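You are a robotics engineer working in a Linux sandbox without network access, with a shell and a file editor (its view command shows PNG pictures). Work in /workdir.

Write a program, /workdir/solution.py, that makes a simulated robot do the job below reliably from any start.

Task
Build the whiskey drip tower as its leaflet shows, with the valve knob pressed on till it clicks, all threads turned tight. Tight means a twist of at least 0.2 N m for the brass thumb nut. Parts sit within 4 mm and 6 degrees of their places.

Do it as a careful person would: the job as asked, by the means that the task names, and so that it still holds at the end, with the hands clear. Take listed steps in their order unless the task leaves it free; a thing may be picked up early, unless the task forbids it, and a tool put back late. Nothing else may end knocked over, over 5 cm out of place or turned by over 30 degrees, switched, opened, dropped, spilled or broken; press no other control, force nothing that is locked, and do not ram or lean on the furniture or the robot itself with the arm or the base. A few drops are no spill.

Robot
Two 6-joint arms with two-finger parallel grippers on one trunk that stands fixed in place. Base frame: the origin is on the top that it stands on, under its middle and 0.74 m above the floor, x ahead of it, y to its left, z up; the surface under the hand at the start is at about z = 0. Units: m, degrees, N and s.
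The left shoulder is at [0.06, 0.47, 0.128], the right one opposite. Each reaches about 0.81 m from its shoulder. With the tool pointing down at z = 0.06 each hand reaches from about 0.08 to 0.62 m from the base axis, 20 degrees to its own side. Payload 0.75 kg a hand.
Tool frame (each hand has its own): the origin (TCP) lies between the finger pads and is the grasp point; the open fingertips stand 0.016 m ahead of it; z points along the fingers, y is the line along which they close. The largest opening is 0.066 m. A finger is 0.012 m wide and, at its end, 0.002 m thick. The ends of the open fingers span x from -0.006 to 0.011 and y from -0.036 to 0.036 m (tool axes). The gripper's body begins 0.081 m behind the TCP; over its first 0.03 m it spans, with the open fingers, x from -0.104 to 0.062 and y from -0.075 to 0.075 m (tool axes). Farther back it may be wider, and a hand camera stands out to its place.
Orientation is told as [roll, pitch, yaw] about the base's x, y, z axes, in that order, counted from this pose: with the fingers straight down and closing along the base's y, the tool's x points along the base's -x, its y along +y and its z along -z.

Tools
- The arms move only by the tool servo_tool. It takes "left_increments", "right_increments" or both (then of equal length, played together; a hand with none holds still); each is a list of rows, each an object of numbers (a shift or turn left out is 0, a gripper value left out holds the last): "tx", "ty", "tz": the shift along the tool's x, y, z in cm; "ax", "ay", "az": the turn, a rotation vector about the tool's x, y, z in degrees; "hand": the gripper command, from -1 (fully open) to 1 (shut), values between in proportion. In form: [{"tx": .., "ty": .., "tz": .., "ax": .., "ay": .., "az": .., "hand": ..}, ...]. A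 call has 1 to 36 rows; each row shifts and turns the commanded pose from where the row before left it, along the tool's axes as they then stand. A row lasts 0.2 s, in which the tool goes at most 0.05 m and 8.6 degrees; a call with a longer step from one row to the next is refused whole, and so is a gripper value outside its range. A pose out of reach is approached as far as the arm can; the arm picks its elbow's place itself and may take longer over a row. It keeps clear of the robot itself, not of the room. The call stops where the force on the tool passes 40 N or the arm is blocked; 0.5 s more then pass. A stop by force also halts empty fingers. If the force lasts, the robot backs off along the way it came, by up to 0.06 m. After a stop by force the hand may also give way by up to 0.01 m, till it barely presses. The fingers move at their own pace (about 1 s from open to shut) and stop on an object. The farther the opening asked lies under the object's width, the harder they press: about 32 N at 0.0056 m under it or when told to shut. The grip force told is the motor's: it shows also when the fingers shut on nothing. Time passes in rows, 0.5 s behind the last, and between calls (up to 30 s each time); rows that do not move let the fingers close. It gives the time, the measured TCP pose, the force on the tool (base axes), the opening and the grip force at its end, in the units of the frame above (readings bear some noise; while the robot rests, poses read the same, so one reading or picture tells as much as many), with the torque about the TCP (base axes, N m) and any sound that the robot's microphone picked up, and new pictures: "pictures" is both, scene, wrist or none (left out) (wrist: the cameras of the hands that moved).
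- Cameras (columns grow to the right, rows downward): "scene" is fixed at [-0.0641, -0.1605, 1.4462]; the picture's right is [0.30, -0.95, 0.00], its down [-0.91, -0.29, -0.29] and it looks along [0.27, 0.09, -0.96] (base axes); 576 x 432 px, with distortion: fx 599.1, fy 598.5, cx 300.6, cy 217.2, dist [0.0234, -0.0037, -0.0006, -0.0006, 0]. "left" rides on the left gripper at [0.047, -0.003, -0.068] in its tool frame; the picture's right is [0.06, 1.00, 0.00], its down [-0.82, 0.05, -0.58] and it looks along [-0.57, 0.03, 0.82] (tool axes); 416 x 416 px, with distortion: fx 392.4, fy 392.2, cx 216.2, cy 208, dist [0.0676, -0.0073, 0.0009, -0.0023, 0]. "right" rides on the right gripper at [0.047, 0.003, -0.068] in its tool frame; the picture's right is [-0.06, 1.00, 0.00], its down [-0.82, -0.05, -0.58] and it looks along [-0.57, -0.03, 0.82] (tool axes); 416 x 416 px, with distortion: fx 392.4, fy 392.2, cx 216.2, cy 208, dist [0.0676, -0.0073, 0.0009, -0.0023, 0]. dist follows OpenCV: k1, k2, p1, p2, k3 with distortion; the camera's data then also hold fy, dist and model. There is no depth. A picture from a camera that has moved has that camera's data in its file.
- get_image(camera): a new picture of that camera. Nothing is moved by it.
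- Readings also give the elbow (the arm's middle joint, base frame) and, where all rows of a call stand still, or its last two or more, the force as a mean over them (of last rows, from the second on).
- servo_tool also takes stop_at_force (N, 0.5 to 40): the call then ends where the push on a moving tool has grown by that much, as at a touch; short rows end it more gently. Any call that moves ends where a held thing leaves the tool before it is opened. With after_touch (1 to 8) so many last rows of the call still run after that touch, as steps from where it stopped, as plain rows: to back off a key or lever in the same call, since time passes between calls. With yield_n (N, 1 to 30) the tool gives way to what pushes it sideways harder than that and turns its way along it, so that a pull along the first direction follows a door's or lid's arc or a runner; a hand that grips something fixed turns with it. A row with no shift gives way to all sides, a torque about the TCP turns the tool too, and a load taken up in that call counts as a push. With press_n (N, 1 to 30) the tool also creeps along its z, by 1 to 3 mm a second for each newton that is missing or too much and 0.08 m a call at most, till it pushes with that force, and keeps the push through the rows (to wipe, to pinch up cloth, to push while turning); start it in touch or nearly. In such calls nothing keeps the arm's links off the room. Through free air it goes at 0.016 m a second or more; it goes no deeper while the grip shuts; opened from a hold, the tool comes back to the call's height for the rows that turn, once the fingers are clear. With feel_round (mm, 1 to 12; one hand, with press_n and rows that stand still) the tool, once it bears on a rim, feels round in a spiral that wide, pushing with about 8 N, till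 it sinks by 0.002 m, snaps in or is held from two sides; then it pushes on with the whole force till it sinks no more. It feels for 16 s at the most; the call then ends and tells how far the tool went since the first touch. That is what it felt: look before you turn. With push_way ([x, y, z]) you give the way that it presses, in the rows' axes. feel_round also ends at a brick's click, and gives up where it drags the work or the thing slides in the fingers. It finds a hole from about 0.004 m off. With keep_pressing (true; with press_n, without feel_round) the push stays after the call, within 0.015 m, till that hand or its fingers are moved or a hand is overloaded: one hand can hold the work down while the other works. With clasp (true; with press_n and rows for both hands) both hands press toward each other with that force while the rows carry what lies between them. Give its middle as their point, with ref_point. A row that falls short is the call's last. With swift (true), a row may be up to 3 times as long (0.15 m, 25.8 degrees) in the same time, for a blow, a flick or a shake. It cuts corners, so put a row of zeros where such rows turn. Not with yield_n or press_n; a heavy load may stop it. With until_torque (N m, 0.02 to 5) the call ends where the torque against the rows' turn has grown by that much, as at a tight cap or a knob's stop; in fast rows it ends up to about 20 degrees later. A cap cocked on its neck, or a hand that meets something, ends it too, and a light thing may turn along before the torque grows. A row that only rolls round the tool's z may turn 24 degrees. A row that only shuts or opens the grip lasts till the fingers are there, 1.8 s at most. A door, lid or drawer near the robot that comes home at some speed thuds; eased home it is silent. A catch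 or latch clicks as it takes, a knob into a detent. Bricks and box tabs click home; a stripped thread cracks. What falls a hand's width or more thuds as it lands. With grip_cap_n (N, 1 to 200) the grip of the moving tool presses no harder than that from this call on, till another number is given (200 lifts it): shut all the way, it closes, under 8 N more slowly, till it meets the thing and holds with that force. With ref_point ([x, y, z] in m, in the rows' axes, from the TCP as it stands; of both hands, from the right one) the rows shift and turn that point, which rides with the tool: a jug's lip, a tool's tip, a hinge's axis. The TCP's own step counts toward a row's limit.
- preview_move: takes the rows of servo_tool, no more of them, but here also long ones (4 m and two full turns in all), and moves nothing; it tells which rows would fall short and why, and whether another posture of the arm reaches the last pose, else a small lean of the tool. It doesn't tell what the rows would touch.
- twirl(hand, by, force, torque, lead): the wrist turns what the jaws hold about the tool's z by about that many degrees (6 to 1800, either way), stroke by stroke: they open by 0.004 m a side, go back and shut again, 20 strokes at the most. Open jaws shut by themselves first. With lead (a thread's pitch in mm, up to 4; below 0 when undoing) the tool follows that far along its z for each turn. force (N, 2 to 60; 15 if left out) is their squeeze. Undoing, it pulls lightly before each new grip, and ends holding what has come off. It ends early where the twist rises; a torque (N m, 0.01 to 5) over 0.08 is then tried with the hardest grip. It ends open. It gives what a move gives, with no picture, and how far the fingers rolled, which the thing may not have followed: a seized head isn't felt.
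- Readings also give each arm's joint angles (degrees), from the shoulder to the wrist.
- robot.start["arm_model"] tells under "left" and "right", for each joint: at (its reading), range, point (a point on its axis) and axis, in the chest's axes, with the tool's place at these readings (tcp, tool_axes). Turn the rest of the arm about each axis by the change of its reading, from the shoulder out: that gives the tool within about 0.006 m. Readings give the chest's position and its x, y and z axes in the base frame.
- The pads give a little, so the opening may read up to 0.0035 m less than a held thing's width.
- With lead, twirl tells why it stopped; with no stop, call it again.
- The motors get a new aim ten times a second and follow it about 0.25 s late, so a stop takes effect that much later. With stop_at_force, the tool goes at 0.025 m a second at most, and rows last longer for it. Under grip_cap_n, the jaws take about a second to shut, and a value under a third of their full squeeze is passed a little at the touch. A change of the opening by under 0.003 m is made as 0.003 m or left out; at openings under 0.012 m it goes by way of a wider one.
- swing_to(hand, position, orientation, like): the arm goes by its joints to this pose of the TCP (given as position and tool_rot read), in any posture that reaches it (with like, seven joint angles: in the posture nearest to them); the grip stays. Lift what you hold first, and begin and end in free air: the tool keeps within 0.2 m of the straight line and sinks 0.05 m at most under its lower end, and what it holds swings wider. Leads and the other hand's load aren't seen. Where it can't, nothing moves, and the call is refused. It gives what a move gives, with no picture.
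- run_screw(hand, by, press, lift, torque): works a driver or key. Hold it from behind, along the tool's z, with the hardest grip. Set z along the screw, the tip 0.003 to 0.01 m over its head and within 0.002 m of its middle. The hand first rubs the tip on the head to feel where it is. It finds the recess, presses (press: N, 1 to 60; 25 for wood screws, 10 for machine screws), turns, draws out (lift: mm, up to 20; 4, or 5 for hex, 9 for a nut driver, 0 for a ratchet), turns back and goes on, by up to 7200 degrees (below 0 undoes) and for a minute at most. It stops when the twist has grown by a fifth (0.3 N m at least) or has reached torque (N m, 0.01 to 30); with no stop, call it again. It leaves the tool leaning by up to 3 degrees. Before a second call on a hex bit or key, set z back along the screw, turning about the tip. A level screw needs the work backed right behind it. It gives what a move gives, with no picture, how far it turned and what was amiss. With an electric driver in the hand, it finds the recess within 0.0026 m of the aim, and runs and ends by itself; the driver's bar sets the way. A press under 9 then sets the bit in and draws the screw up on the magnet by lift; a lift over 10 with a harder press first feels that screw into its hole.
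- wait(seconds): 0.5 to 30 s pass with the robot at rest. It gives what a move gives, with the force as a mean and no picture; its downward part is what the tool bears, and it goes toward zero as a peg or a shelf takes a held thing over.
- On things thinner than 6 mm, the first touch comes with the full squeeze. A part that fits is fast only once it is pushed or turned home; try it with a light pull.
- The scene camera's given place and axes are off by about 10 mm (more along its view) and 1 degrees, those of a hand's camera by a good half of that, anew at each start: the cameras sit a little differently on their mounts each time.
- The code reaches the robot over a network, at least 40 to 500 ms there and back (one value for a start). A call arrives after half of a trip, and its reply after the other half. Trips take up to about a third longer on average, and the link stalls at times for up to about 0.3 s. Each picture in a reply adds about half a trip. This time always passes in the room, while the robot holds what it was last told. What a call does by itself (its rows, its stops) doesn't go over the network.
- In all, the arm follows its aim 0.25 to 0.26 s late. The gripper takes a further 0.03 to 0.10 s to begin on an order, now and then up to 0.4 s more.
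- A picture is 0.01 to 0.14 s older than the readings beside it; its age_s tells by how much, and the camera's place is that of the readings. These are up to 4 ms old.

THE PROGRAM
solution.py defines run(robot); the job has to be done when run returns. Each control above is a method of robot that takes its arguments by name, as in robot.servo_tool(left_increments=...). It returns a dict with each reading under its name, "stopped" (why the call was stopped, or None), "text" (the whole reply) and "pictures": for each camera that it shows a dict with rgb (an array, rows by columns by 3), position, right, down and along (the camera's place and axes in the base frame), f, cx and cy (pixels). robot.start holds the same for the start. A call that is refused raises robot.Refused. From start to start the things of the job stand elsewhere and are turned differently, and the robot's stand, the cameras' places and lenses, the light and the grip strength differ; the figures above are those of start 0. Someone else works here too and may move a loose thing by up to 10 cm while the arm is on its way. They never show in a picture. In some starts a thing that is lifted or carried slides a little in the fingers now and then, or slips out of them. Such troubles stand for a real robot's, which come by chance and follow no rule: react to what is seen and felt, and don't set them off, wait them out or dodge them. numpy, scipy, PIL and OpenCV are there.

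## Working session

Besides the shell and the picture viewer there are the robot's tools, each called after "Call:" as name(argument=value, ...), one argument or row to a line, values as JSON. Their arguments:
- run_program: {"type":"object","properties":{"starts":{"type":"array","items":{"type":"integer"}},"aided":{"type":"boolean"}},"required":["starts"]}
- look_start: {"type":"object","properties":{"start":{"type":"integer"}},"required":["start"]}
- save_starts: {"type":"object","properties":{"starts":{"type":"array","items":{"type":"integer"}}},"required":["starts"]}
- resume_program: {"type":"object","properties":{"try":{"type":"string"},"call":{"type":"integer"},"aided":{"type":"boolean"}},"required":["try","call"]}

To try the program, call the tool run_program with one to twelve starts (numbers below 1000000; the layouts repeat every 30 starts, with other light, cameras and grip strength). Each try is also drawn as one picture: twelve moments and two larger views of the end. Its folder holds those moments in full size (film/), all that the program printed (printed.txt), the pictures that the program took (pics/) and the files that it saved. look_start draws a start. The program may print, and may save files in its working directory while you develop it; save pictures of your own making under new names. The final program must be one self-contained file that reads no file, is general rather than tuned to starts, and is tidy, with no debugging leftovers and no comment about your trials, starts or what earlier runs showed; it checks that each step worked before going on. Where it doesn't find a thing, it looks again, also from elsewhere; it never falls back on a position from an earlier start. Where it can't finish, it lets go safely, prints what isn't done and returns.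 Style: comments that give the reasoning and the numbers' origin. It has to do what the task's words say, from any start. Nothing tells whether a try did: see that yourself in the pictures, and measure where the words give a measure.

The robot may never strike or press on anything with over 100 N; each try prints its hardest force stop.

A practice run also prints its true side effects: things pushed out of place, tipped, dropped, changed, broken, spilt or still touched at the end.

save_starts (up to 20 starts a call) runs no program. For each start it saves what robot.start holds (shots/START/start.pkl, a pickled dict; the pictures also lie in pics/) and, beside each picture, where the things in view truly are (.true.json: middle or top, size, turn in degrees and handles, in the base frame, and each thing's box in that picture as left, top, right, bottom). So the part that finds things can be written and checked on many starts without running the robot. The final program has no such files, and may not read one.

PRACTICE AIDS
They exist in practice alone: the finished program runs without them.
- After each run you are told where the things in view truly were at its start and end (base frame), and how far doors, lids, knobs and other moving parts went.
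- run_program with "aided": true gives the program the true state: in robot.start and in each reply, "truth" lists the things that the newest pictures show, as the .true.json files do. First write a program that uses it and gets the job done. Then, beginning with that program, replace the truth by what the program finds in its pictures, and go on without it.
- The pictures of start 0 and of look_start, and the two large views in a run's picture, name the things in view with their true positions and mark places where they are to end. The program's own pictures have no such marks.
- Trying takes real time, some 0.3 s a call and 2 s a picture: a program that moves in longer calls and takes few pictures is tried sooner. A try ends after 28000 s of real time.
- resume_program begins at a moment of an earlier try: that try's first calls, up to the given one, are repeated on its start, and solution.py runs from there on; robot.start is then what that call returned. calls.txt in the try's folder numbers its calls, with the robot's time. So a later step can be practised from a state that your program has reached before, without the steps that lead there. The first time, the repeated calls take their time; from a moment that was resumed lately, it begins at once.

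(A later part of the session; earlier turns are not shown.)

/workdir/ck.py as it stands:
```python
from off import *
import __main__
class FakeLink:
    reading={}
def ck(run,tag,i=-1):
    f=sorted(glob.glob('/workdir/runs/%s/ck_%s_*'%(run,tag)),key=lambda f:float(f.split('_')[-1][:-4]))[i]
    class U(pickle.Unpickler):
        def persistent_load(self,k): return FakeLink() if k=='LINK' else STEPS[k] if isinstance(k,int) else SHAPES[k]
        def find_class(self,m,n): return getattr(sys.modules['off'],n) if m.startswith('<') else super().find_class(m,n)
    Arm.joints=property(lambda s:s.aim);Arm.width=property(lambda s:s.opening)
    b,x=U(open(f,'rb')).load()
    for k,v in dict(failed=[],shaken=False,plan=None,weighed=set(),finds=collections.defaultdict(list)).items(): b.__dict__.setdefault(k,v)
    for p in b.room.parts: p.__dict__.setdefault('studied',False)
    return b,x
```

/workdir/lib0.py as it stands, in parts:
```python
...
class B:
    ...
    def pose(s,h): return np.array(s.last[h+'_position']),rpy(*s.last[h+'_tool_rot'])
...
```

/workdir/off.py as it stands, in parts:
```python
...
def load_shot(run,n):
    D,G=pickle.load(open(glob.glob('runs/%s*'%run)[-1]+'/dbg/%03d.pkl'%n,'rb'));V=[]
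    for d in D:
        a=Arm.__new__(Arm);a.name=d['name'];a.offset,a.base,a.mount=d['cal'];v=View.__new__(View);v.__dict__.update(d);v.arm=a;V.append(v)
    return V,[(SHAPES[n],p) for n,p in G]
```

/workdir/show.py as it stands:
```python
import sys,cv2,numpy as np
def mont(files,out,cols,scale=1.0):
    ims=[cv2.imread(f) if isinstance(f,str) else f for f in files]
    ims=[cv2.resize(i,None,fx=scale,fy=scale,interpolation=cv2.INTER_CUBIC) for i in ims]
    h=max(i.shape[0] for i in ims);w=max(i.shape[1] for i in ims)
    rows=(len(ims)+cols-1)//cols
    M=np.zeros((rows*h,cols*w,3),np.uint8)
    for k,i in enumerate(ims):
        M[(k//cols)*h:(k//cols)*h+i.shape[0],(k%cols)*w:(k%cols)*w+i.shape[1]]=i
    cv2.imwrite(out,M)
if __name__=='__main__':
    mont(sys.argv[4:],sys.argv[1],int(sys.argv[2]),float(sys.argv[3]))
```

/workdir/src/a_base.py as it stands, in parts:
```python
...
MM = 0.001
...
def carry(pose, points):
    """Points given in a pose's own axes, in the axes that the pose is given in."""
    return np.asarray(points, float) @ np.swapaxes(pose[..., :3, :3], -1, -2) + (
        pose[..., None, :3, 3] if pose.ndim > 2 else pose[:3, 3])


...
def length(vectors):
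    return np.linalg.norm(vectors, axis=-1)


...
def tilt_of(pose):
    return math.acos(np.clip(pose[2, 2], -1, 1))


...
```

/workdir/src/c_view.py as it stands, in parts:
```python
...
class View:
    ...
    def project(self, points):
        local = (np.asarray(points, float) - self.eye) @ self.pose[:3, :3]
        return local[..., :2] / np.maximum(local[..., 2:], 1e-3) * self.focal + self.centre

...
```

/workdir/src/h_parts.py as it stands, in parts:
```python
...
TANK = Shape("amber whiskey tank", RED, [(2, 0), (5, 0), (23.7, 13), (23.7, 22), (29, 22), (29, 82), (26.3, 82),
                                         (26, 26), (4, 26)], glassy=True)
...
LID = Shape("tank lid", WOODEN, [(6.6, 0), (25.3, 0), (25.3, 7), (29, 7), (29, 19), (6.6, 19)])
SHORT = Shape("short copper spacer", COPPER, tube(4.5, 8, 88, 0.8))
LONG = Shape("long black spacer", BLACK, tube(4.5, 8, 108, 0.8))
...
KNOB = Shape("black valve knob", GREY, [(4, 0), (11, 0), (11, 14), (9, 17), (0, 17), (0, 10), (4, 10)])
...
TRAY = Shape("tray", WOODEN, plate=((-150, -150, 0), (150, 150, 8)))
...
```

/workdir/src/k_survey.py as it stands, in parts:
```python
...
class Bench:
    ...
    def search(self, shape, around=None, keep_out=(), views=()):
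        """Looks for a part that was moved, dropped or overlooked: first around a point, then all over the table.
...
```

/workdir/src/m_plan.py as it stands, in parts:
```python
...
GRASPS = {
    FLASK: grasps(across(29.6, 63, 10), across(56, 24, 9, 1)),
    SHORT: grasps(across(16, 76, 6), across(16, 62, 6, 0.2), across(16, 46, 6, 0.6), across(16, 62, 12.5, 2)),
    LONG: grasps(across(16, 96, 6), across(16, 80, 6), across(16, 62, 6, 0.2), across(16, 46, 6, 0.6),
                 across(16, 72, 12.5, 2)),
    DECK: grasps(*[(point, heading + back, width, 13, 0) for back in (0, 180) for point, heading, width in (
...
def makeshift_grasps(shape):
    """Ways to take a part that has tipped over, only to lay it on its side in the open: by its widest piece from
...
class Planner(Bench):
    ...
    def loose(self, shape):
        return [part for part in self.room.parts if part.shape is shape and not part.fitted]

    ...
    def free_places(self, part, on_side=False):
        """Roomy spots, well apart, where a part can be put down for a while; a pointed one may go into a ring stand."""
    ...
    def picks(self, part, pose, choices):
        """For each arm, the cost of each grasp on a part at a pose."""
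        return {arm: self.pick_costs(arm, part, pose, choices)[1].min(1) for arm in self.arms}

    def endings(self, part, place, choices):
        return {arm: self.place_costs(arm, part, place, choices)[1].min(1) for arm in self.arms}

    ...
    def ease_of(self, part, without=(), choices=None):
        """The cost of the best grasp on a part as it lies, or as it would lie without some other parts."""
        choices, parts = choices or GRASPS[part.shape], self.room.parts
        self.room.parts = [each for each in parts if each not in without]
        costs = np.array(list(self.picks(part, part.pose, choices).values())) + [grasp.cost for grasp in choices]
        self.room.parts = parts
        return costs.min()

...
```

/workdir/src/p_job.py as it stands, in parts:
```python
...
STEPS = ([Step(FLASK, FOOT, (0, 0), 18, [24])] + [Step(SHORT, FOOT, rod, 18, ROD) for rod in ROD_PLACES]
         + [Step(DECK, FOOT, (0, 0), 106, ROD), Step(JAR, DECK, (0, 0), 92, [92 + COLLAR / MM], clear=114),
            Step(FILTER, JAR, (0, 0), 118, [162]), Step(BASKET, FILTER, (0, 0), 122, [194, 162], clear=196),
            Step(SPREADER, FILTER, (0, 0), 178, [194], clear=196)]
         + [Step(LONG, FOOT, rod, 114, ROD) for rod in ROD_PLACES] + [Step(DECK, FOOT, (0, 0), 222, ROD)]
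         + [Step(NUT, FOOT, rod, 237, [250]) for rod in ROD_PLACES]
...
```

```bash
cd /workdir; cat o1.txt | grep -E "\||'" ; for s in 0 7 9 13 20; do echo "=== $s"; grep -E "^(STEP|  [A-Z]|  plan|Trace|END|[a-zA-Z]*Error)" runs/050_start$s/log.txt | cut -c1-150; done
```

```text
046_start124 49s []  | nut [639. 273.   8.] t18 s0.63 d259
047_start120 111s []  | nut [513. 498.   7.] t9 s0.83 d3
047_start126 68s ['amber whiskey tank', 'valve rod in its holder']  | spreader [ 288. -310.   16.] t0 s0.76 d11
047_start132 70s []  | nut [217. 317.  11.] t45 s0.66 d0
047_start140 73s []  | jar [ 568. -246.   32.] t41 s0.50 d0
047_start145 105s []  | knob [ 487. -102.   11.] t91 s0.67 d0
047_start147 70s []  | nut [242. 389.  11.] t53 s0.67 d0
047_start165 56s []  | filter [ 521. -464.   56.] t11 s0.82 d222
049_start12 53s []  | nut [217. 318.   9.] t46 s0.68 d3
049_start14 53s ['clear spice jar'] 
=== 0
STEP 5 valve rod t=212
  DROP valve rod [ 490.66 -272.12   56.21]
  FOUND [ 511.34 -328.44   13.35] tilt 90 true d 2.1 tilt 90 dt 60
  plan rod right lean 80 w 12.0 cost 9.9 
  GOOD d 2.9 tilt 0.0 / 0.2
STEP 7 spice basket t=413
  NOPICK
  FOUND [ 278.33 -162.81   35.72] tilt 0 true d 2.5 tilt 0 dt 49
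Traceback (most recent call last):
  File "solution.py", line 2906, in run
  File "solution.py", line 2943, in run1
  File "solution.py", line 2930, in regain
  File "solution.py", line 2875, in keep
AttributeError: Can't get local object 'run1.<locals>.<lambda>'
END t=496 real 976
=== 7
STEP 13 clear spice jar t=259
  NOPICK
  FOUND [ 430.34 -319.66   39.84] tilt 34 true d 2.7 tilt 35 dt 77
Traceback (most recent call last):
  File "solution.py", line 2906, in run
  File "solution.py", line 2943, in run1
  File "solution.py", line 2930, in regain
  File "solution.py", line 2875, in keep
AttributeError: Can't get local object 'run1.<locals>.<lambda>'
END t=400 real 868
=== 9
STEP 11 long black spacer t=245
  DROP long black spacer [326.32 297.79  62.13]
  FOUND [322.36 263.91  14.14] tilt 88 true d 5.1 tilt 90 dt 60
  TROUBLE no grasp suits the long black spacer
  plan spacer left lean 44 w 16.0 cost 32.8 ('RELAY', array([180., 270.,   0.]), 0)
  TROUBLE no grasp suits the long black spacer
  plan spacer left lean -44 w 16.0 cost 30.8 ('RELAY', array([320., 390.,   8.]), 0)
  plan spacer left lean 80 w 16.0 cost 25.0 
  TROUBLE the grasp chosen does not suit the long black spacer as it lies
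  TROUBLE no grasp suits the long black spacer
  TROUBLE no grasp suits the long black spacer
STEP 15 walnut tower deck t=609
  DROP walnut tower deck [451.89 363.    23.67]
  FOUND [443.67 365.82  24.31] tilt 0 true d 7.1 tilt 0 dt 40
  plan deck left lean 44 w 44.4 cost 1.0 
  GOOD d 9.2 tilt 2.0 / 1.7
  TROUBLE the load cannot be put down
END t=739 real 1637
=== 13
STEP 1 brass thumb nut t=236
  DROP brass thumb nut [108.83  74.07   7.55]
  FOUND [133.84  49.42   7.26] tilt 179 None dt 61
  plan nut left lean -50 w 25.6 cost 5.9 ('RELAY', array([112.5, 170. ,  12.8]), 90)
  FOUND [121.02 178.91  12.81] tilt 91 None dt 58
  plan nut left lean 57 w 25.6 cost 0.3 
  GOOD None
STEP 3 tank lid t=565
  DROP tank lid [ 550.65 -311.44   14.86]
  FOUND [ 569.14 -393.99    9.42] tilt 179 true d 6.1 tilt 180 dt 62
  TROUBLE no grasp suits the tank lid
  TROUBLE no grasp suits the tank lid
  TROUBLE no grasp suits the tank lid
  TROUBLE no grasp suits the tank lid
  TROUBLE no grasp suits the tank lid
  TROUBLE no grasp suits the tank lid
  TROUBLE no grasp suits the tank lid
STEP 7 spice basket t=723
  DROP spice basket [ 248.55 -441.42   32.58]
  FOUND [ 249.54 -394.74   33.03] tilt 90 true d 3.8 tilt 90 dt 55
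  plan basket right lean 57 w 49.4 cost 1.7 
  GOOD d 4.3 tilt 1.0 / 1.2
STEP 12 catch flask t=884
  DROP catch flask [ 413.85 -342.15   42.02]
  FOUND [ 373.41 -387.16   34.99] tilt 89 true d 4.3 tilt 90 dt 71
  plan flask right lean 64 w 29.6 cost 1.1 
  GOOD d 4.6 tilt 2.0 / 1.5
STEP 14 amber whiskey tank t=1101
  DROP amber whiskey tank [ 598.83 -443.17   41.12]
  FOUND [ 517.14 -549.24   28.99] tilt 90 None dt 64
  plan tank right lean 50 w 58.0 cost 0.5 
  GOOD d 4.7 tilt 1.0 / 0.5
STEP 15 walnut tower deck t=1295
  DROP walnut tower deck [454.91 360.78  24.36]
  FOUND [452.66 350.16  24.06] tilt 0 true d 5.4 tilt 0 dt 43
  plan deck left lean -50 w 44.4 cost 1.6 
  GOOD d 487.6 tilt 0.0 / 2.2
  TROUBLE the load cannot be put down
END t=1434 real 2109
=== 20
STEP 5 valve rod t=274
  DROP valve rod [ 490.53 -267.04   56.65]
  FOUND [ 444.89 -288.53   14.28] tilt 90 true d 4.0 tilt 90 dt 231
  plan rod right lean -72 w 12.0 cost 3.8 
  GOOD d 3.6 tilt 178.0 / 1.5
STEP 2 black valve knob t=651
  NOPICK
  FOUND [ 449.92 -249.27   16.96] tilt 0 None dt 56
Traceback (most recent call last):
  File "solution.py", line 2906, in run
  File "solution.py", line 2943, in run1
  File "solution.py", line 2930, in regain
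  File "solution.py", line 2875, in keep
AttributeError: Can't get local object 'run1.<locals>.<lambda>'
END t=744 real 1451
```

```bash
cd /workdir && for s in 6 17 21 22 26; do echo "=== $s"; grep -E "^(  [A-Z]|  plan|Trace|END|[a-zA-Z]*Error)" runs/050_start$s/log.txt | cut -c1-130 | uniq | sed 's/\.[0-9][0-9]*\([] ]\)/\1/g; s/  */ /g'; done
```

```text
=== 6
 DROP clear spice jar [ 299 -438 35]
 FOUND [ 299 -454 31] tilt 34 true d 2 tilt 35 dt 80
 plan jar right lean 72 w 58 cost 2 
 GOOD d 2 tilt 1 / 1.1
 DROP long black spacer [321 219 61]
 FOUND [269 211 15] tilt 90 true d 1 tilt 90 dt 63
 plan spacer left lean 64 w 16 cost 2 
 GOOD d 1 tilt 1 / 0.8
 DROP tank lid [ 511 -477 9]
 FOUND [ 467 -468 9 ] tilt 0 None dt 60
 plan lid right lean -50 w 58 cost 0 
 GOOD None
 DROP black valve knob [ 669 -252 9]
 FOUND [ 696 -199 11] tilt 11 None dt 50
 TROUBLE no grasp suits the black valve knob
 DROP amber whiskey tank [ 504 -334 37]
 FOUND [ 396 -369 37] tilt 90 true d 3 tilt 90 dt 70
 plan tank right lean 57 w 58 cost 0 
 TROUBLE the right arm was stopped: stopped in row 5 (right hand): the held thing left the tool; the commanded pose is now the me
 FOUND [ 330 -552 29] tilt 90 true d 2 tilt 90 dt 59
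 TROUBLE no grasp suits the amber whiskey tank
 DROP stem filter [ 556 -272 44]
 FOUND [ 669 -403 15. ] tilt 105 true d 2 tilt 105 dt 60
 plan filter right lean 72 w 12 cost 2 
 TROUBLE the right arm was stopped: stopped in row 6 (right hand): the held thing left the tool; the commanded pose is now the me
 FOUND [456 -26 33] tilt 105 true d 2 tilt 105 dt 449
 plan filter right lean -72 w 12 cost 3 
 GOOD d 2 tilt 2 / 2.4
 DROP drip spreader [ 288 -309 15]
 FOUND [ 289 -315 16] tilt 0 true d 3 tilt 0 dt 63
 plan spreader right lean -44 w 24 cost 0 
 GOOD d 2 tilt 1 / 0.9
 DROP short copper spacer [271 194 51]
 FOUND [194 100 18] tilt 90 true d 16 tilt 90 dt 228
 plan spacer left lean 44 w 16 cost 2 
 MOVED True
 FOUND [199 112 7] tilt 91 true d 2 tilt 90 dt 60
 plan flask left lean 44 w 29 cost 11 ('RELAY', array([160., 250., 0.]), 0)
 plan spacer left lean -64 w 16 cost 3 
 GOOD d 2 tilt 180 / 0.1
END t=2828 real 3767
=== 17
 DROP amber whiskey tank [ 150 -273 41]
 FOUND [ 204 -254 30] tilt 81 true d 6 tilt 81 dt 74
 plan tank right lean -50 w 58 cost 0 
 GOOD d 6 tilt 1 / 0.7
 DROP brass thumb nut [397 432 8]
 FOUND [445 418 7] tilt 178 None dt 280
 plan nut left lean 38 w 25 cost 5 ('RELAY', array([152.5, 130. , 12]), 90)
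 plan nut left lean 72 w 25 cost 1 
 GOOD None
 DROP black valve knob [ 497 -183 17]
 FOUND [ 495 -178 17] tilt 0 None dt 49
 plan knob right lean -16 w 22 cost 2 ('RELAY', array([ 160., -130., 0.]), 0)
 plan knob right lean -44 w 22 cost 0 
 GOOD None
 DROP short copper spacer [268 106 52 ]
 FOUND [297 83 13] tilt 90 true d 8 tilt 90 dt 53
 plan spacer right lean -72 w 16 cost 2 
 GOOD d 6 tilt 1 / 1.1
 DROP walnut tower deck [440 299 24]
 FOUND [441 293 24] tilt 0 true d 1 tilt 0 dt 144
 plan deck left lean -44 w 44 cost 5 ('RELAY', array([ 140., -250., 0.]), 0)
 plan deck right lean 44 w 44 cost 4 
 GOOD d 1 tilt 1 / 1.5
 DROP stem filter [ 502 -368 46]
 FOUND [ 499 -356 46] tilt 0 true d 6 tilt 0 dt 51
 plan filter right lean 50 w 12 cost 0 
 GOOD d 7 tilt 1 / 1.0
 DROP brass thumb nut [189 400 7]
 FOUND [259 415 7] tilt 0 None dt 56
 plan nut left lean -50 w 25 cost 2 
 GOOD None
 DROP clear spice jar [ 491 -263 43]
 FOUND [ 509 -267 39] tilt 35 true d 5 tilt 35 dt 72
 plan jar right lean -80 w 58 cost 2 
 GOOD d 6 tilt 2 / 1.6
END t=2353 real 3120
=== 21
 DROP long black spacer [328 300 61]
 FOUND [315 317 14] tilt 91 true d 2 tilt 90 dt 47
 plan spacer left lean -72 w 16 cost 4 
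 GOOD d 3 tilt 1 / 1.0
 DROP amber whiskey tank [418 76 41]
 FOUND [472 39 29. ] tilt 90 true d 4 tilt 90 dt 60
 plan tank right lean 64 w 58 cost 1 
 GOOD d 10 tilt 17 / 0.3
 DROP brass thumb nut [208 184 7]
 FOUND [162 183 7] tilt 179 None dt 210
 plan nut left lean -50 w 25 cost 5 ('RELAY', array([263.75, 376 , 20 ]), 90)
 FOUND [249 375 20] tilt 89 None dt 42
 plan nut left lean -50 w 25 cost 0 
 GOOD None
 DROP long black spacer [328 250 61]
 FOUND [297 241 14] tilt 90 true d 3 tilt 90 dt 51
 plan spacer left lean 44 w 16 cost 24 ('RELAY', array([200., 250., 0.]), 0)
 plan spacer left lean 44 w 16 cost 22 ('RELAY', array([100., 250., 0.]), 0)
 plan spacer left lean 44 w 16 cost 20 ('RELAY', array([260., 370., 8.]), 0)
 plan spacer left lean 90 w 16 cost 18 ('RELAY', array([433. , 116.77, 8. ]), 90)
 plan spacer left lean 80 w 16 cost 19 
 GOOD d 2 tilt 180 / 0.4
 DROP black valve knob [ 418 -326 17]
 FOUND [ 410 -335 17] tilt 0 None dt 36
 plan knob right lean -44 w 22 cost 0 
 GOOD None
 DROP drip spreader [ 266 -185 15]
 FOUND [ 257 -184 15] tilt 0 true d 3 tilt 0 dt 58
 plan spreader right lean -24 w 24 cost 0 
 GOOD d 3 tilt 0 / 0.4
 DROP short copper spacer [278 175 51]
 FOUND [360 79 7] tilt 90 true d 3 tilt 90 dt 44
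 plan spacer left lean 64 w 16 cost 4 
 GOOD d 3 tilt 1 / 0.7
 EARLY TROUBLE no free way for the right arm
END t=2094 real 2962
=== 22
 DROP walnut tower deck [397 364 23]
 FOUND [385 371 23] tilt 0 true d 10 tilt 0 dt 39
 plan deck left lean 44 w 44 cost 1 
 GOOD d 9 tilt 1 / 1.1
 DROP amber whiskey tank [ 591 -329 41]
 FOUND [ 598 -322 40] tilt 0 true d 4 tilt 0 dt 48
 plan tank right lean -44 w 58 cost 0 
 GOOD d 3 tilt 1 / 0.9
 DROP black valve knob [ 248 -264 17]
 FOUND [ 190 -301 19] tilt 89 None dt 49
 plan knob right lean -57 w 22 cost 0 
 GOOD None
 DROP short copper spacer [222 173 51]
 FOUND [255 157 13] tilt 92 true d 7 tilt 90 dt 49
 plan spacer left lean -80 w 16 cost 29 
 TROUBLE the grasp chosen does not suit the short copper spacer as it lies
 plan spacer left lean 44 w 16 cost 38 ('RELAY', array([520., 390., 0.]), 0)
 plan spacer left lean -80 w 16 cost 34 
 GOOD d 1 tilt 1 / 1.3
 DROP stem filter [ 501 -282 43]
 FOUND [ 471 -286 47] tilt 0 true d 3 tilt 0 dt 46
 plan filter right lean 57 w 12 cost 0 
 GOOD d 3 tilt 0 / 1.0
 TROUBLE the right arm was stopped: stopped in row 8 (right hand): the held thing left the tool; the commanded pose is now the me
 FOUND [241 -15 62 ] tilt 16 true d 2 tilt 16 dt 58
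 plan filter left lean 57 w 12 cost 0 
 GOOD d 3 tilt 2 / 1.8
 DROP short copper spacer [222 223 52]
 FOUND [245 254 11] tilt 91 true d 5 tilt 90 dt 46
 TROUBLE no grasp suits the short copper spacer
 DROP long black spacer [273 248 61]
 FOUND [222 207 14] tilt 91 true d 3 tilt 90 dt 49
 plan spacer left lean -80 w 16 cost 7 
 TROUBLE the left arm was stopped: stopped in row 4 (left hand): the force on the tool changed by as much as was asked; the comma
 FOUND [222 207 14] tilt 91 true d 3 tilt 90 dt 53
 plan spacer left lean 80 w 16 cost 10 
 TROUBLE the left arm was stopped: stopped in row 4 (left hand): the force on the tool changed by as much as was asked; the comma
 FOUND [223 207 15] tilt 90 true d 3 tilt 90 dt 303
 plan spacer left lean -80 w 16 cost 11 
 GOOD d 4 tilt 1 / 0.7
 DROP spice basket [ 383 -148 36]
 FOUND [399. 67 54] tilt 0 true d 3 tilt 0 dt 52
 FOUND [ 435 -154 33] tilt 90 true d 3 tilt 90 dt 50
 plan basket right lean 80 w 49 cost 3 
 GOOD d 1 tilt 1 / 0.9
END t=2371 real 3226
=== 26
 DROP long black spacer [326 297 60]
 FOUND [315 300 52] tilt 43 true d 3 tilt 43 dt 53
 plan spacer left lean 64 w 16 cost 0 
 GOOD d 2 tilt 1 / 1.3
 DROP black valve knob [ 527 -340 16]
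 FOUND [ 684 -305 10] tilt 92 None dt 47
 plan knob right lean 64 w 22 cost 4 
 GOOD None
 DROP drip spreader [ 190 -391 7 ]
 FOUND [ 190. -389 7] tilt 0 true d 1 tilt 0 dt 67
 plan spreader right lean 38 w 24 cost 1 
 GOOD d 2 tilt 1 / 1.7
 DROP catch flask [ 217 -243 38 ]
 FOUND [ 177. -184 27] tilt 89 true d 0 tilt 90 dt 74
 plan flask right lean -64 w 29 cost 0 
 GOOD d 1 tilt 2 / 2.2
 DROP brass thumb nut [197 155 8 ]
 FOUND [190 160 7 ] tilt 0 None dt 44
 plan nut left lean -44 w 25 cost 0 
 GOOD None
 DROP amber whiskey tank [161 -54 40]
 FOUND [111 -31. 28] tilt 90 true d 1 tilt 90 dt 67
 plan tank left lean 80 w 58 cost 1 
 GOOD d 2 tilt 1 / 0.9
 DROP spice basket [500 -39 27]
 FOUND [525 37 24] tilt 90 true d 3 tilt 90 dt 55
 plan basket left lean -72 w 49 cost 3 
 GOOD d 1 tilt 0 / 0.2
 DROP long black spacer [327 247 60]
 FOUND [388 266 15] tilt 91 true d 2 tilt 90 dt 53
 TROUBLE no grasp suits the long black spacer
END t=1605 real 2451
```

```bash
cd /workdir && for d in runs/04[167]_*; do n=$(grep -c "TROUBLE.*\(left the tool\|left the hand\)" $d/log.txt); [ $n -gt 0 ] && { echo -n "$d: "; awk '/^STEP/{s=$2} /TROUBLE.*(left the tool|left the hand)/{printf "%s ", s}' $d/log.txt; grep LEFT $d/log.txt | cut -c1-30; }; done; ls runs | grep -cE "^04[167]_"; cat > t73.py <<'EOF'
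from ck import *
import off
for r,S,i in (('050_start13',LID,0),('050_start6',KNOB,0),('050_start6',TANK,8),('050_start22',SHORT,3),('050_start26',LONG,0),('050_start9',LONG,0),('050_start9',LONG,3)):
    b,_=ck(r,'trouble',i);step=[s for s in STEPS if s.shape is S][0]
    part=max(b.loose(S),key=lambda p:tilt_of(p.pose));t=time.time()
    print(r,S.name,part.middle/MM,part.pose[:3,2],'ease',b.ease_of(part),'makeshift',b.ease_of(part,(),makeshift_grasps(S)))
    ch=GRASPS[S]+makeshift_grasps(S)
    for o in b.room.parts:
        if o is not part and (length(o.middle-part.middle)<.15 or o.shape is TRAY): print('    without',o.shape.name,(o.middle/MM).round(),'%.1f'%b.ease_of(part,[o],ch))
    print('    without all','%.1f'%b.ease_of(part,[o for o in b.room.parts if o.shape in GRASPS and o is not part],ch))
    pg=b.room.pegs;b.room.pegs=[];print('    no pegs','%.1f'%b.ease_of(part,(),ch));b.room.pegs=pg
EOF
OMP_NUM_THREADS=1 python3 t73.py
```

```text
runs/041_start102: 9 runs/041_start104: 0 runs/046_start118: 12 13 LEFT [15, 16, 17, 18, 19]
runs/046_start124: 12 LEFT [15, 16, 17, 18, 19]
runs/046_start134: 9 LEFT []
runs/046_start136: 15 LEFT []
runs/046_start142: 0 LEFT []
runs/047_start128: 17 LEFT [17, 18, 19]
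runs/047_start129: 11 17 LEFT []
runs/047_start132: 12 LEFT []
runs/047_start148: 17 LEFT []
36
050_start13 tank lid [ 569.14 -393.99    9.42] [-0.01  0.01 -1.  ] ease inf makeshift 0.8117372648164698
    without amber whiskey tank [ 598. -442.   41.] 0.8
    without valve rod's holder [ 490. -275.   14.] 0.8
    without valve rod [ 490. -275.   56.] 0.8
    without tray [ 391. -275.    4.] 0.5
    without tray [395. 286.   4.] 0.8
    without all 0.8
    no pegs 0.8
050_start6 black valve knob [ 696.14 -199.58   11.86] [ 0.   -0.19  0.98] ease inf makeshift inf
    without tray [ 393. -271.    4.] inf
    without tray [386. 311.   4.] inf
    without all inf
    no pegs inf
050_start6 amber whiskey tank [ 330.64 -552.74   29.06] [ 0.81 -0.59 -0.  ] ease inf makeshift inf
    without tray [ 393. -271.    4.] inf
    without tray [386. 311.   4.] inf
    without all inf
    no pegs inf
050_start22 short copper spacer [245.96 254.2   11.84] [-0.81 -0.58 -0.01] ease inf makeshift inf
    without long black spacer [272. 249.  62.] inf
    without long black spacer [273. 299.  63.] inf
    without short copper spacer [223. 274.  52.] inf
    without brass thumb nut [114. 277.   7.] inf
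    without tray [ 337. -272.    4.] inf
    without tray [337. 290.   4.] 3.2
    without all inf
    no pegs inf
050_start26 long black spacer [388.45 266.49  15.36] [-0.05 -1.    0.01] ease inf makeshift inf
    without long black spacer [327. 198.  62.] inf
    without short copper spacer [277. 223.  52.] inf
    without short copper spacer [277. 173.  52.] inf
    without short copper spacer [277. 274.  51.] inf
    without walnut tower deck [452. 212.  24.] 3.8
    without walnut tower deck [452. 364.  23.] inf
    without tray [ 391. -272.    4.] inf
    without tray [392. 289.   4.] inf
    without all 3.2
    no pegs inf
050_start9 long black spacer [322.36 263.91  14.14] [ 0.66  0.75 -0.03] ease inf makeshift inf
    without long black spacer [326. 198.  62.] inf
    without long black spacer [326. 248.  61.] inf
    without short copper spacer [276. 223.  53.] inf
    without short copper spacer [276. 173.  52.] inf
    without short copper spacer [277. 273.  51.] inf
    without walnut tower deck [450. 211.  24.] inf
    without tray [ 389. -273.    4.] inf
    without tray [392. 288.   4.] 7.6
    without all inf
    no pegs 14.8
050_start9 long black spacer [320.54 266.51  13.4 ] [ 0.66  0.75 -0.02] ease inf makeshift inf
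    without long black spacer [319. 387.  61.] inf
    without long black spacer [180. 270.  54.] inf
    without short copper spacer [276. 223.  53.] inf
    without short copper spacer [276. 173.  52.] inf
    without short copper spacer [277. 273.  51.] inf
    without walnut tower deck [450. 211.  24.] inf
    without tray [ 389. -273.    4.] inf
    without tray [392. 288.   4.] 17.1
    without all inf
    no pegs 18.9
```

```bash
cd /workdir && cat pv.py; grep -B12 "GOOD" runs/050_start20/log.txt | grep -E "\[[0-9]+\]|in hand|refit"; grep -B12 "GOOD" runs/050_start0/log.txt | grep -E "\[[0-9]+\]|in hand|refit"; cat > t74.py <<'EOF'
from ck import *
r,S,i='050_start13',LID,0
b,_=ck(r,'trouble',i);part=max(b.loose(S),key=lambda p:tilt_of(p.pose));ch=makeshift_grasps(S)[::2]
print([g.lean for g in ch])
for a,c in b.picks(part,part.pose,ch).items(): print(a.name,c)
E=[b.endings(part,s,ch) for s in b.free_places(part,True)];print(len(E))
for a in b.arms: print(a.name,np.min([e[a] for e in E],0))
EOF
OMP_NUM_THREADS=1 python3 t74.py
```

```text
# pv.py run crop scale n...: rows of debug shots, cropped about their middles
import cv2,numpy as np,glob,sys
r=sorted(glob.glob('/workdir/runs/%s*'%sys.argv[1]))[-1]+'/dbg/';h=int(sys.argv[2])//2;s=float(sys.argv[3])
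rows=[]
for n in sys.argv[4:]:
    row=[]
    for k in n.split('+'):
        im=cv2.imread(glob.glob(r+'%03d_*.jpg'%int(k))[0]);row+=[im[250-h:250+h,500*i+250-h:500*i+250+h] for i in range(im.shape[1]//500)]
    rows.append(cv2.resize(np.hstack(row),None,fx=s,fy=s,interpolation=cv2.INTER_CUBIC))
w=max(x.shape[1] for x in rows)
cv2.imwrite('/workdir/v/a.png',np.vstack([np.pad(x,((0,0),(0,w-x.shape[1]),(0,0))) for x in rows]))
   refit [-2.01 -0.34 -1.56] z 11.6 tilt 88.6 score 0.72 0.72 q 0.62 0.63
      [8]
   refit [ 1.02 -0.43 -0.93] z 13.1 tilt 91.7 score 0.67 0.53 q 0.60 0.51
      [9]
   in hand [ 0.68  0.27 -0.93] [-0.2  -1.34  0.5 ] score 0.67 0.67 2
      [10]
   refit [ 2.02 -3.25 -1.57] z 11.8 tilt 90.0 score 0.50 0.50 q 0.46 0.46
      [4]
   refit [-2.99  2.53  1.72] z 13.6 tilt 90.2 score 0.63 0.71 q 0.55 0.68
      [5]
   in hand [-0.   -0.11 -0.51] [0.09 0.15 0.48] score 0.78 0.78 2
      [6]
[8, -8, 16, -16, 24, -24, 31, -31, 38, -38, 44, -44, 50, -50, 57, -57, 64, -64, 72, -72, 80, -80, 90, -90, 90, -90]
left [inf inf inf inf inf inf inf inf inf inf inf inf inf inf inf inf inf inf inf inf inf inf inf inf inf inf]
right [ 0.66  0.5   0.54  0.47  1.52  0.55   inf  0.65   inf  0.93   inf  1.32   inf 18.78   inf   inf   inf   inf   inf   inf   inf   inf   inf   inf   inf   inf]
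24
left [ inf  inf  inf  inf  inf  inf  inf  inf  inf  inf 0.9   inf 1.09  inf 0.87 1.49 0.63 0.67 0.49 0.52 0.66 0.79 0.48 0.48 0.55 0.47]
right [ inf  inf  inf  inf  inf  inf  inf  inf 0.77  inf 0.16  inf 0.08  inf 0.03 0.37 0.03 0.03 0.03 0.03 0.02 0.02 0.02 0.02 0.02 0.02]
```

```bash
cd /workdir && cat > t75.py <<'EOF'
from off import *
rows=[]
for r,ns in (('050_start0',(3,5,6)),('050_start20',(7,9,10))):
    for end in (0.006,0.085):
        row=[]
        for n in ns:
            V,G=load_shot(r,n);S,p=G[0]
            for v in V[-2:]:
                c=v.project(carry(p,(0,0,end)));k=length(v.eye-carry(p,(0,0,end)))/.2
                h=int(70/k);row.append(cv2.resize(cv2.getRectSubPix(v.rgb[...,::-1].copy(),(h,h),tuple(map(float,c))),(240,240),interpolation=cv2.INTER_CUBIC))
        rows.append(np.hstack(row))
cv2.imwrite('v/a.png',np.vstack(rows))
EOF
OMP_NUM_THREADS=1 python3 t75.py
```

```text
(no output)
```

View /workdir/v/a.png

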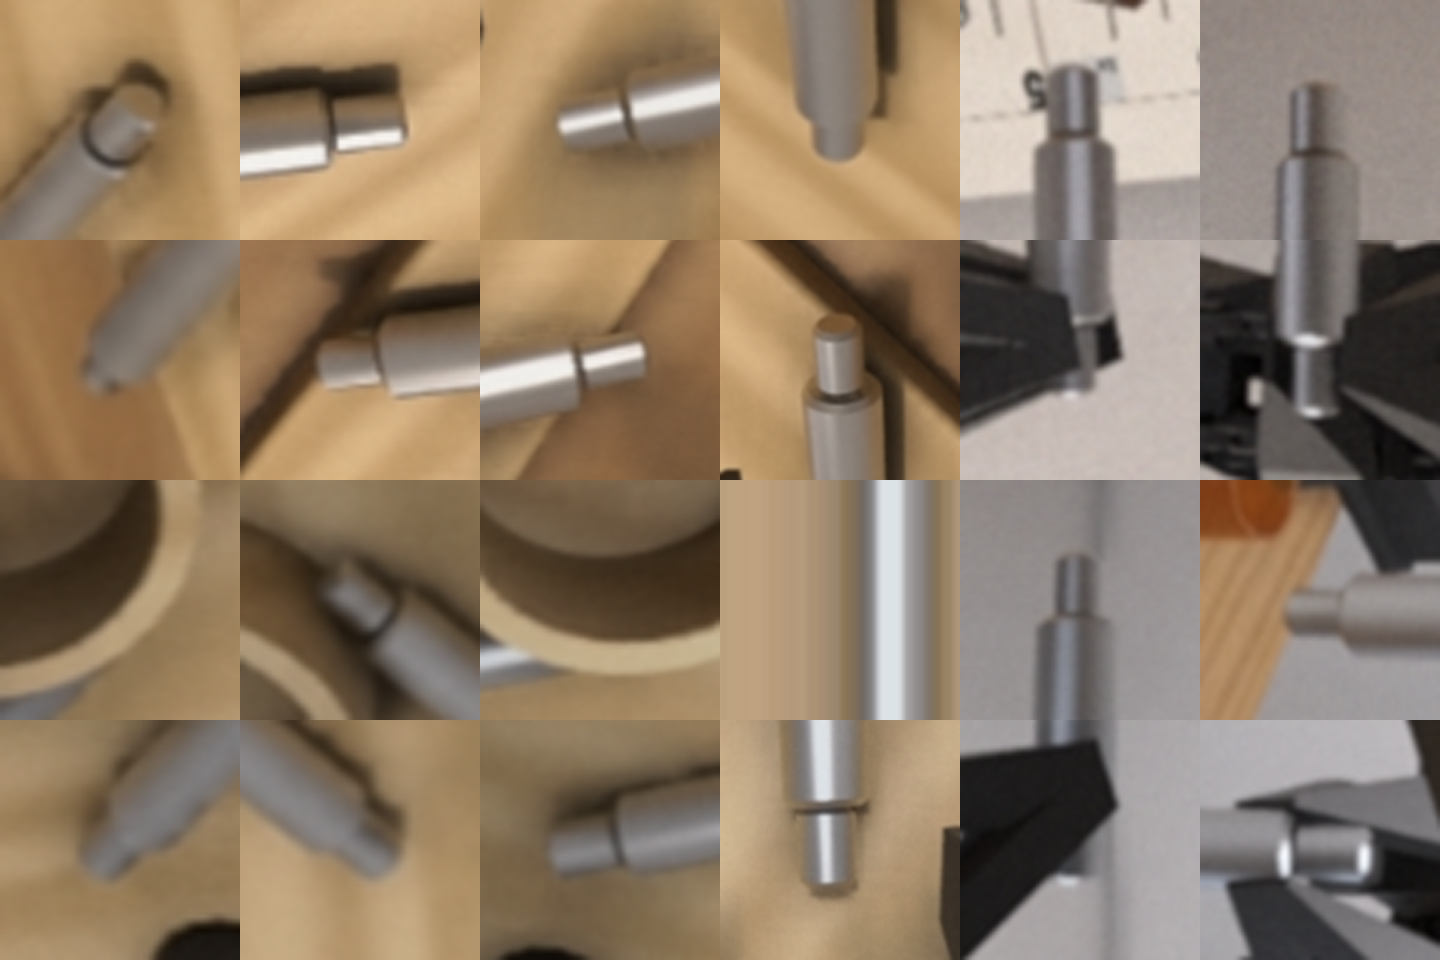

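```bash
cd /workdir && grep -B22 -A14 "GOOD d 10" runs/050_start21/log.txt | grep -v "arrive" | cut -c1-200; grep -B12 -A3 "EARLY" runs/050_start21/log.txt | cut -c1-200
```

```text
      go_on [ 0.17 -0.89  0.47] F [-4.   2.   0.8]
   gripped 57.2 32.3 [ 0.53 -0.32  0.15]
  DROP amber whiskey tank [418.57  76.76  41.09]
   candidate amber whiskey tank [472.41  39.21  29.13] tilt 90 score 0.62
   refit [ 0.38  0.01 -0.13] z 29.0 tilt 89.9 score 0.68 0.65 q 0.64 0.67
      [11]
  FOUND [472.79  39.22  29.  ] tilt 90 true d 4.0 tilt 90 dt 60
== keep found 504.6 cpu 126 real 1010 ['409', '409']
  plan tank right lean 64 w 58.0 cost 1.0 
   refit [-0.19  0.05  0.09] z 29.5 tilt 90.5 score 0.59 0.59 q 0.64 0.64
      [12]
   refit [ 0.04 -0.12  0.01] z 29.2 tilt 90.1 score 0.62 0.66 q 0.67 0.71
      [13]
      go_on [ 0.73  0.34 -0.28] F [-6.1 -4.2  0.5]
   gripped 59.7 32.8 [ 0.87  0.54 -0.21]
   in hand [-0.28  1.2  -0.13] [-1.39 -6.44 -3.55] score 0.29 0.36 2
      [14]
  GOOD d 10.3 tilt 17.0 / 0.3
   in hand [-0.93  0.56  0.48] [-2.3  -0.4  -6.62] score 0.38 0.50 2
      [15]
      go_on [-0.22  0.25 -0.06] F [-0.2 -0.6  2.4]
      press [0.11 0.09 0.  ] F [-0.8 -0.9  3.3]
   refit [ 1.53 -0.14 -1.48] z 28.7 tilt 89.9 score 0.59 0.59 q 0.67 0.66
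      [16]
STEP 1 brass thumb nut t=604
   refit [ 0.17 -0.11  0.11] z -0.3 tilt 0.2 score 0.78 0.78 q 0.77 0.77
      [17]
   refit [-0.11  0.08  0.47] z 0.1 tilt 1.8 score 0.76 0.68 q 0.74 0.65
      [18]
   in hand [ 0.01 -0.06  0.08] [0.11 0.12 0.22] score 0.84 0.84 2
      [75]
  GOOD d 3.8 tilt 1.0 / 0.7
      travel right 4 0.011
   in hand [-0.11  0.03  0.11] [ 0.   -0.2   0.01] score 0.86 0.86 2
      [76]
      arrive [-0.46 -0.22  1.06]
      go_on [-0.78  0.12 -0.12] F [ 0.2 -0.9  1.5]
      press [-0.03 -0.38 -1.11] F [-0.6  0.5  4.7]
   refit [-0.54 -0.48 -1.15] z -1.1 tilt 0.1 score 0.83 0.83 q 0.84 0.84
      [77]
STEP 6 stem filter t=2036
  EARLY TROUBLE no free way for the right arm
END t=2094 real 2962
```

```bash
cd /workdir && python3 pv.py 050_start21 500 0.8 13 14 15
```

```text
(no output)
```

View /workdir/v/a.png

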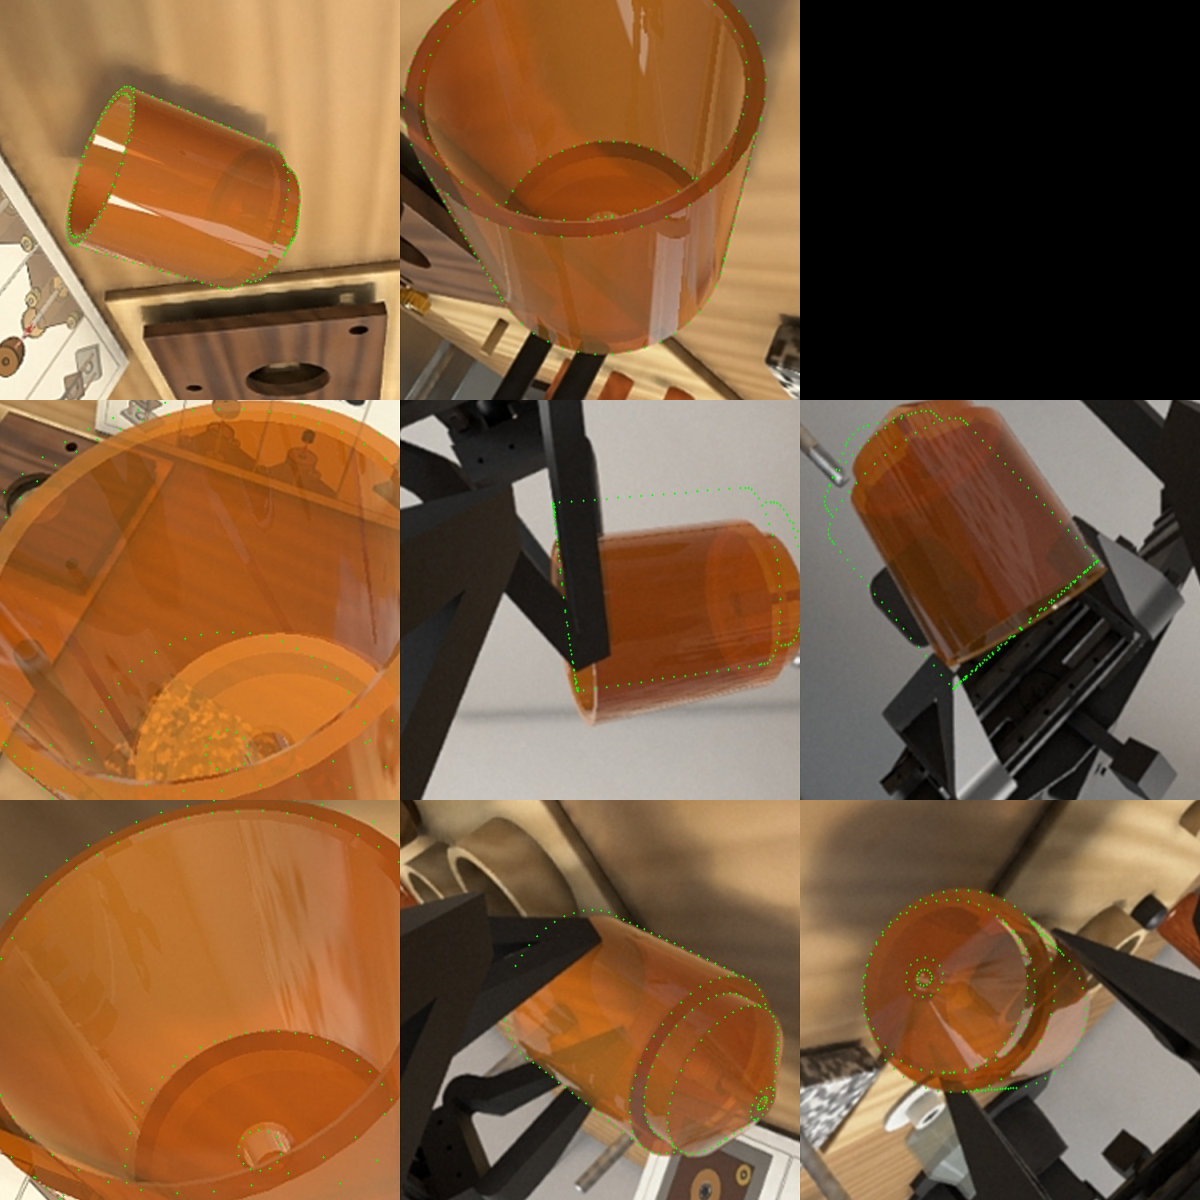

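```bash
cd /workdir && python3 - <<'EOF'
import glob,re,numpy as np,collections
D=collections.defaultdict(list)
for f in glob.glob('runs/04[167]_*/log.txt'):
    s=None
    for l in open(f):
        if l.startswith('STEP'): s=int(l.split()[1])
        if s in (0,5,16):
            m=re.search(r'in hand.*score ([\d.]+) ([\d.]+) (\d)',l)
            if m: D[s,'hand'+m[3]].append(float(m[2]))
            m=re.search(r'measure.*scores ([\d.]+) ([\d.]+)',l)
            if m: D[s,'measure'].append(float(m[1]))
            m=re.search(r'inspect.*score ([\d.]+)',l)
            if m: D[s,'inspect'].append(float(m[1]))
        if s in (6,17,18):
            m=re.search(r'measure.*scores ([\d.]+) ([\d.]+)',l)
            if m: D[s,'target'].append(float(m[2]))
for k in sorted(D): print(k,len(D[k]),np.percentile(D[k],[0,10,50,90]).round(2))
EOF
```

```text
(0, 'hand0') 42 [0.   0.   0.36 0.42]
(0, 'hand2') 12 [0.06 0.35 0.52 0.56]
(0, 'inspect') 37 [0.   0.41 0.54 0.64]
(0, 'measure') 41 [0.26 0.33 0.53 0.59]
(5, 'hand0') 36 [0.27 0.4  0.46 0.55]
(5, 'inspect') 66 [0.   0.   0.45 0.57]
(5, 'measure') 36 [0.48 0.52 0.56 0.59]
(6, 'target') 38 [0.49 0.6  0.68 0.73]
(16, 'hand0') 19 [0.48 0.57 0.63 0.68]
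(16, 'inspect') 20 [0.   0.49 0.66 0.7 ]
(16, 'measure') 19 [0.56 0.58 0.63 0.65]
(17, 'target') 18 [0.74 0.77 0.78 0.8 ]
(18, 'target') 18 [0.69 0.7  0.72 0.76]
```

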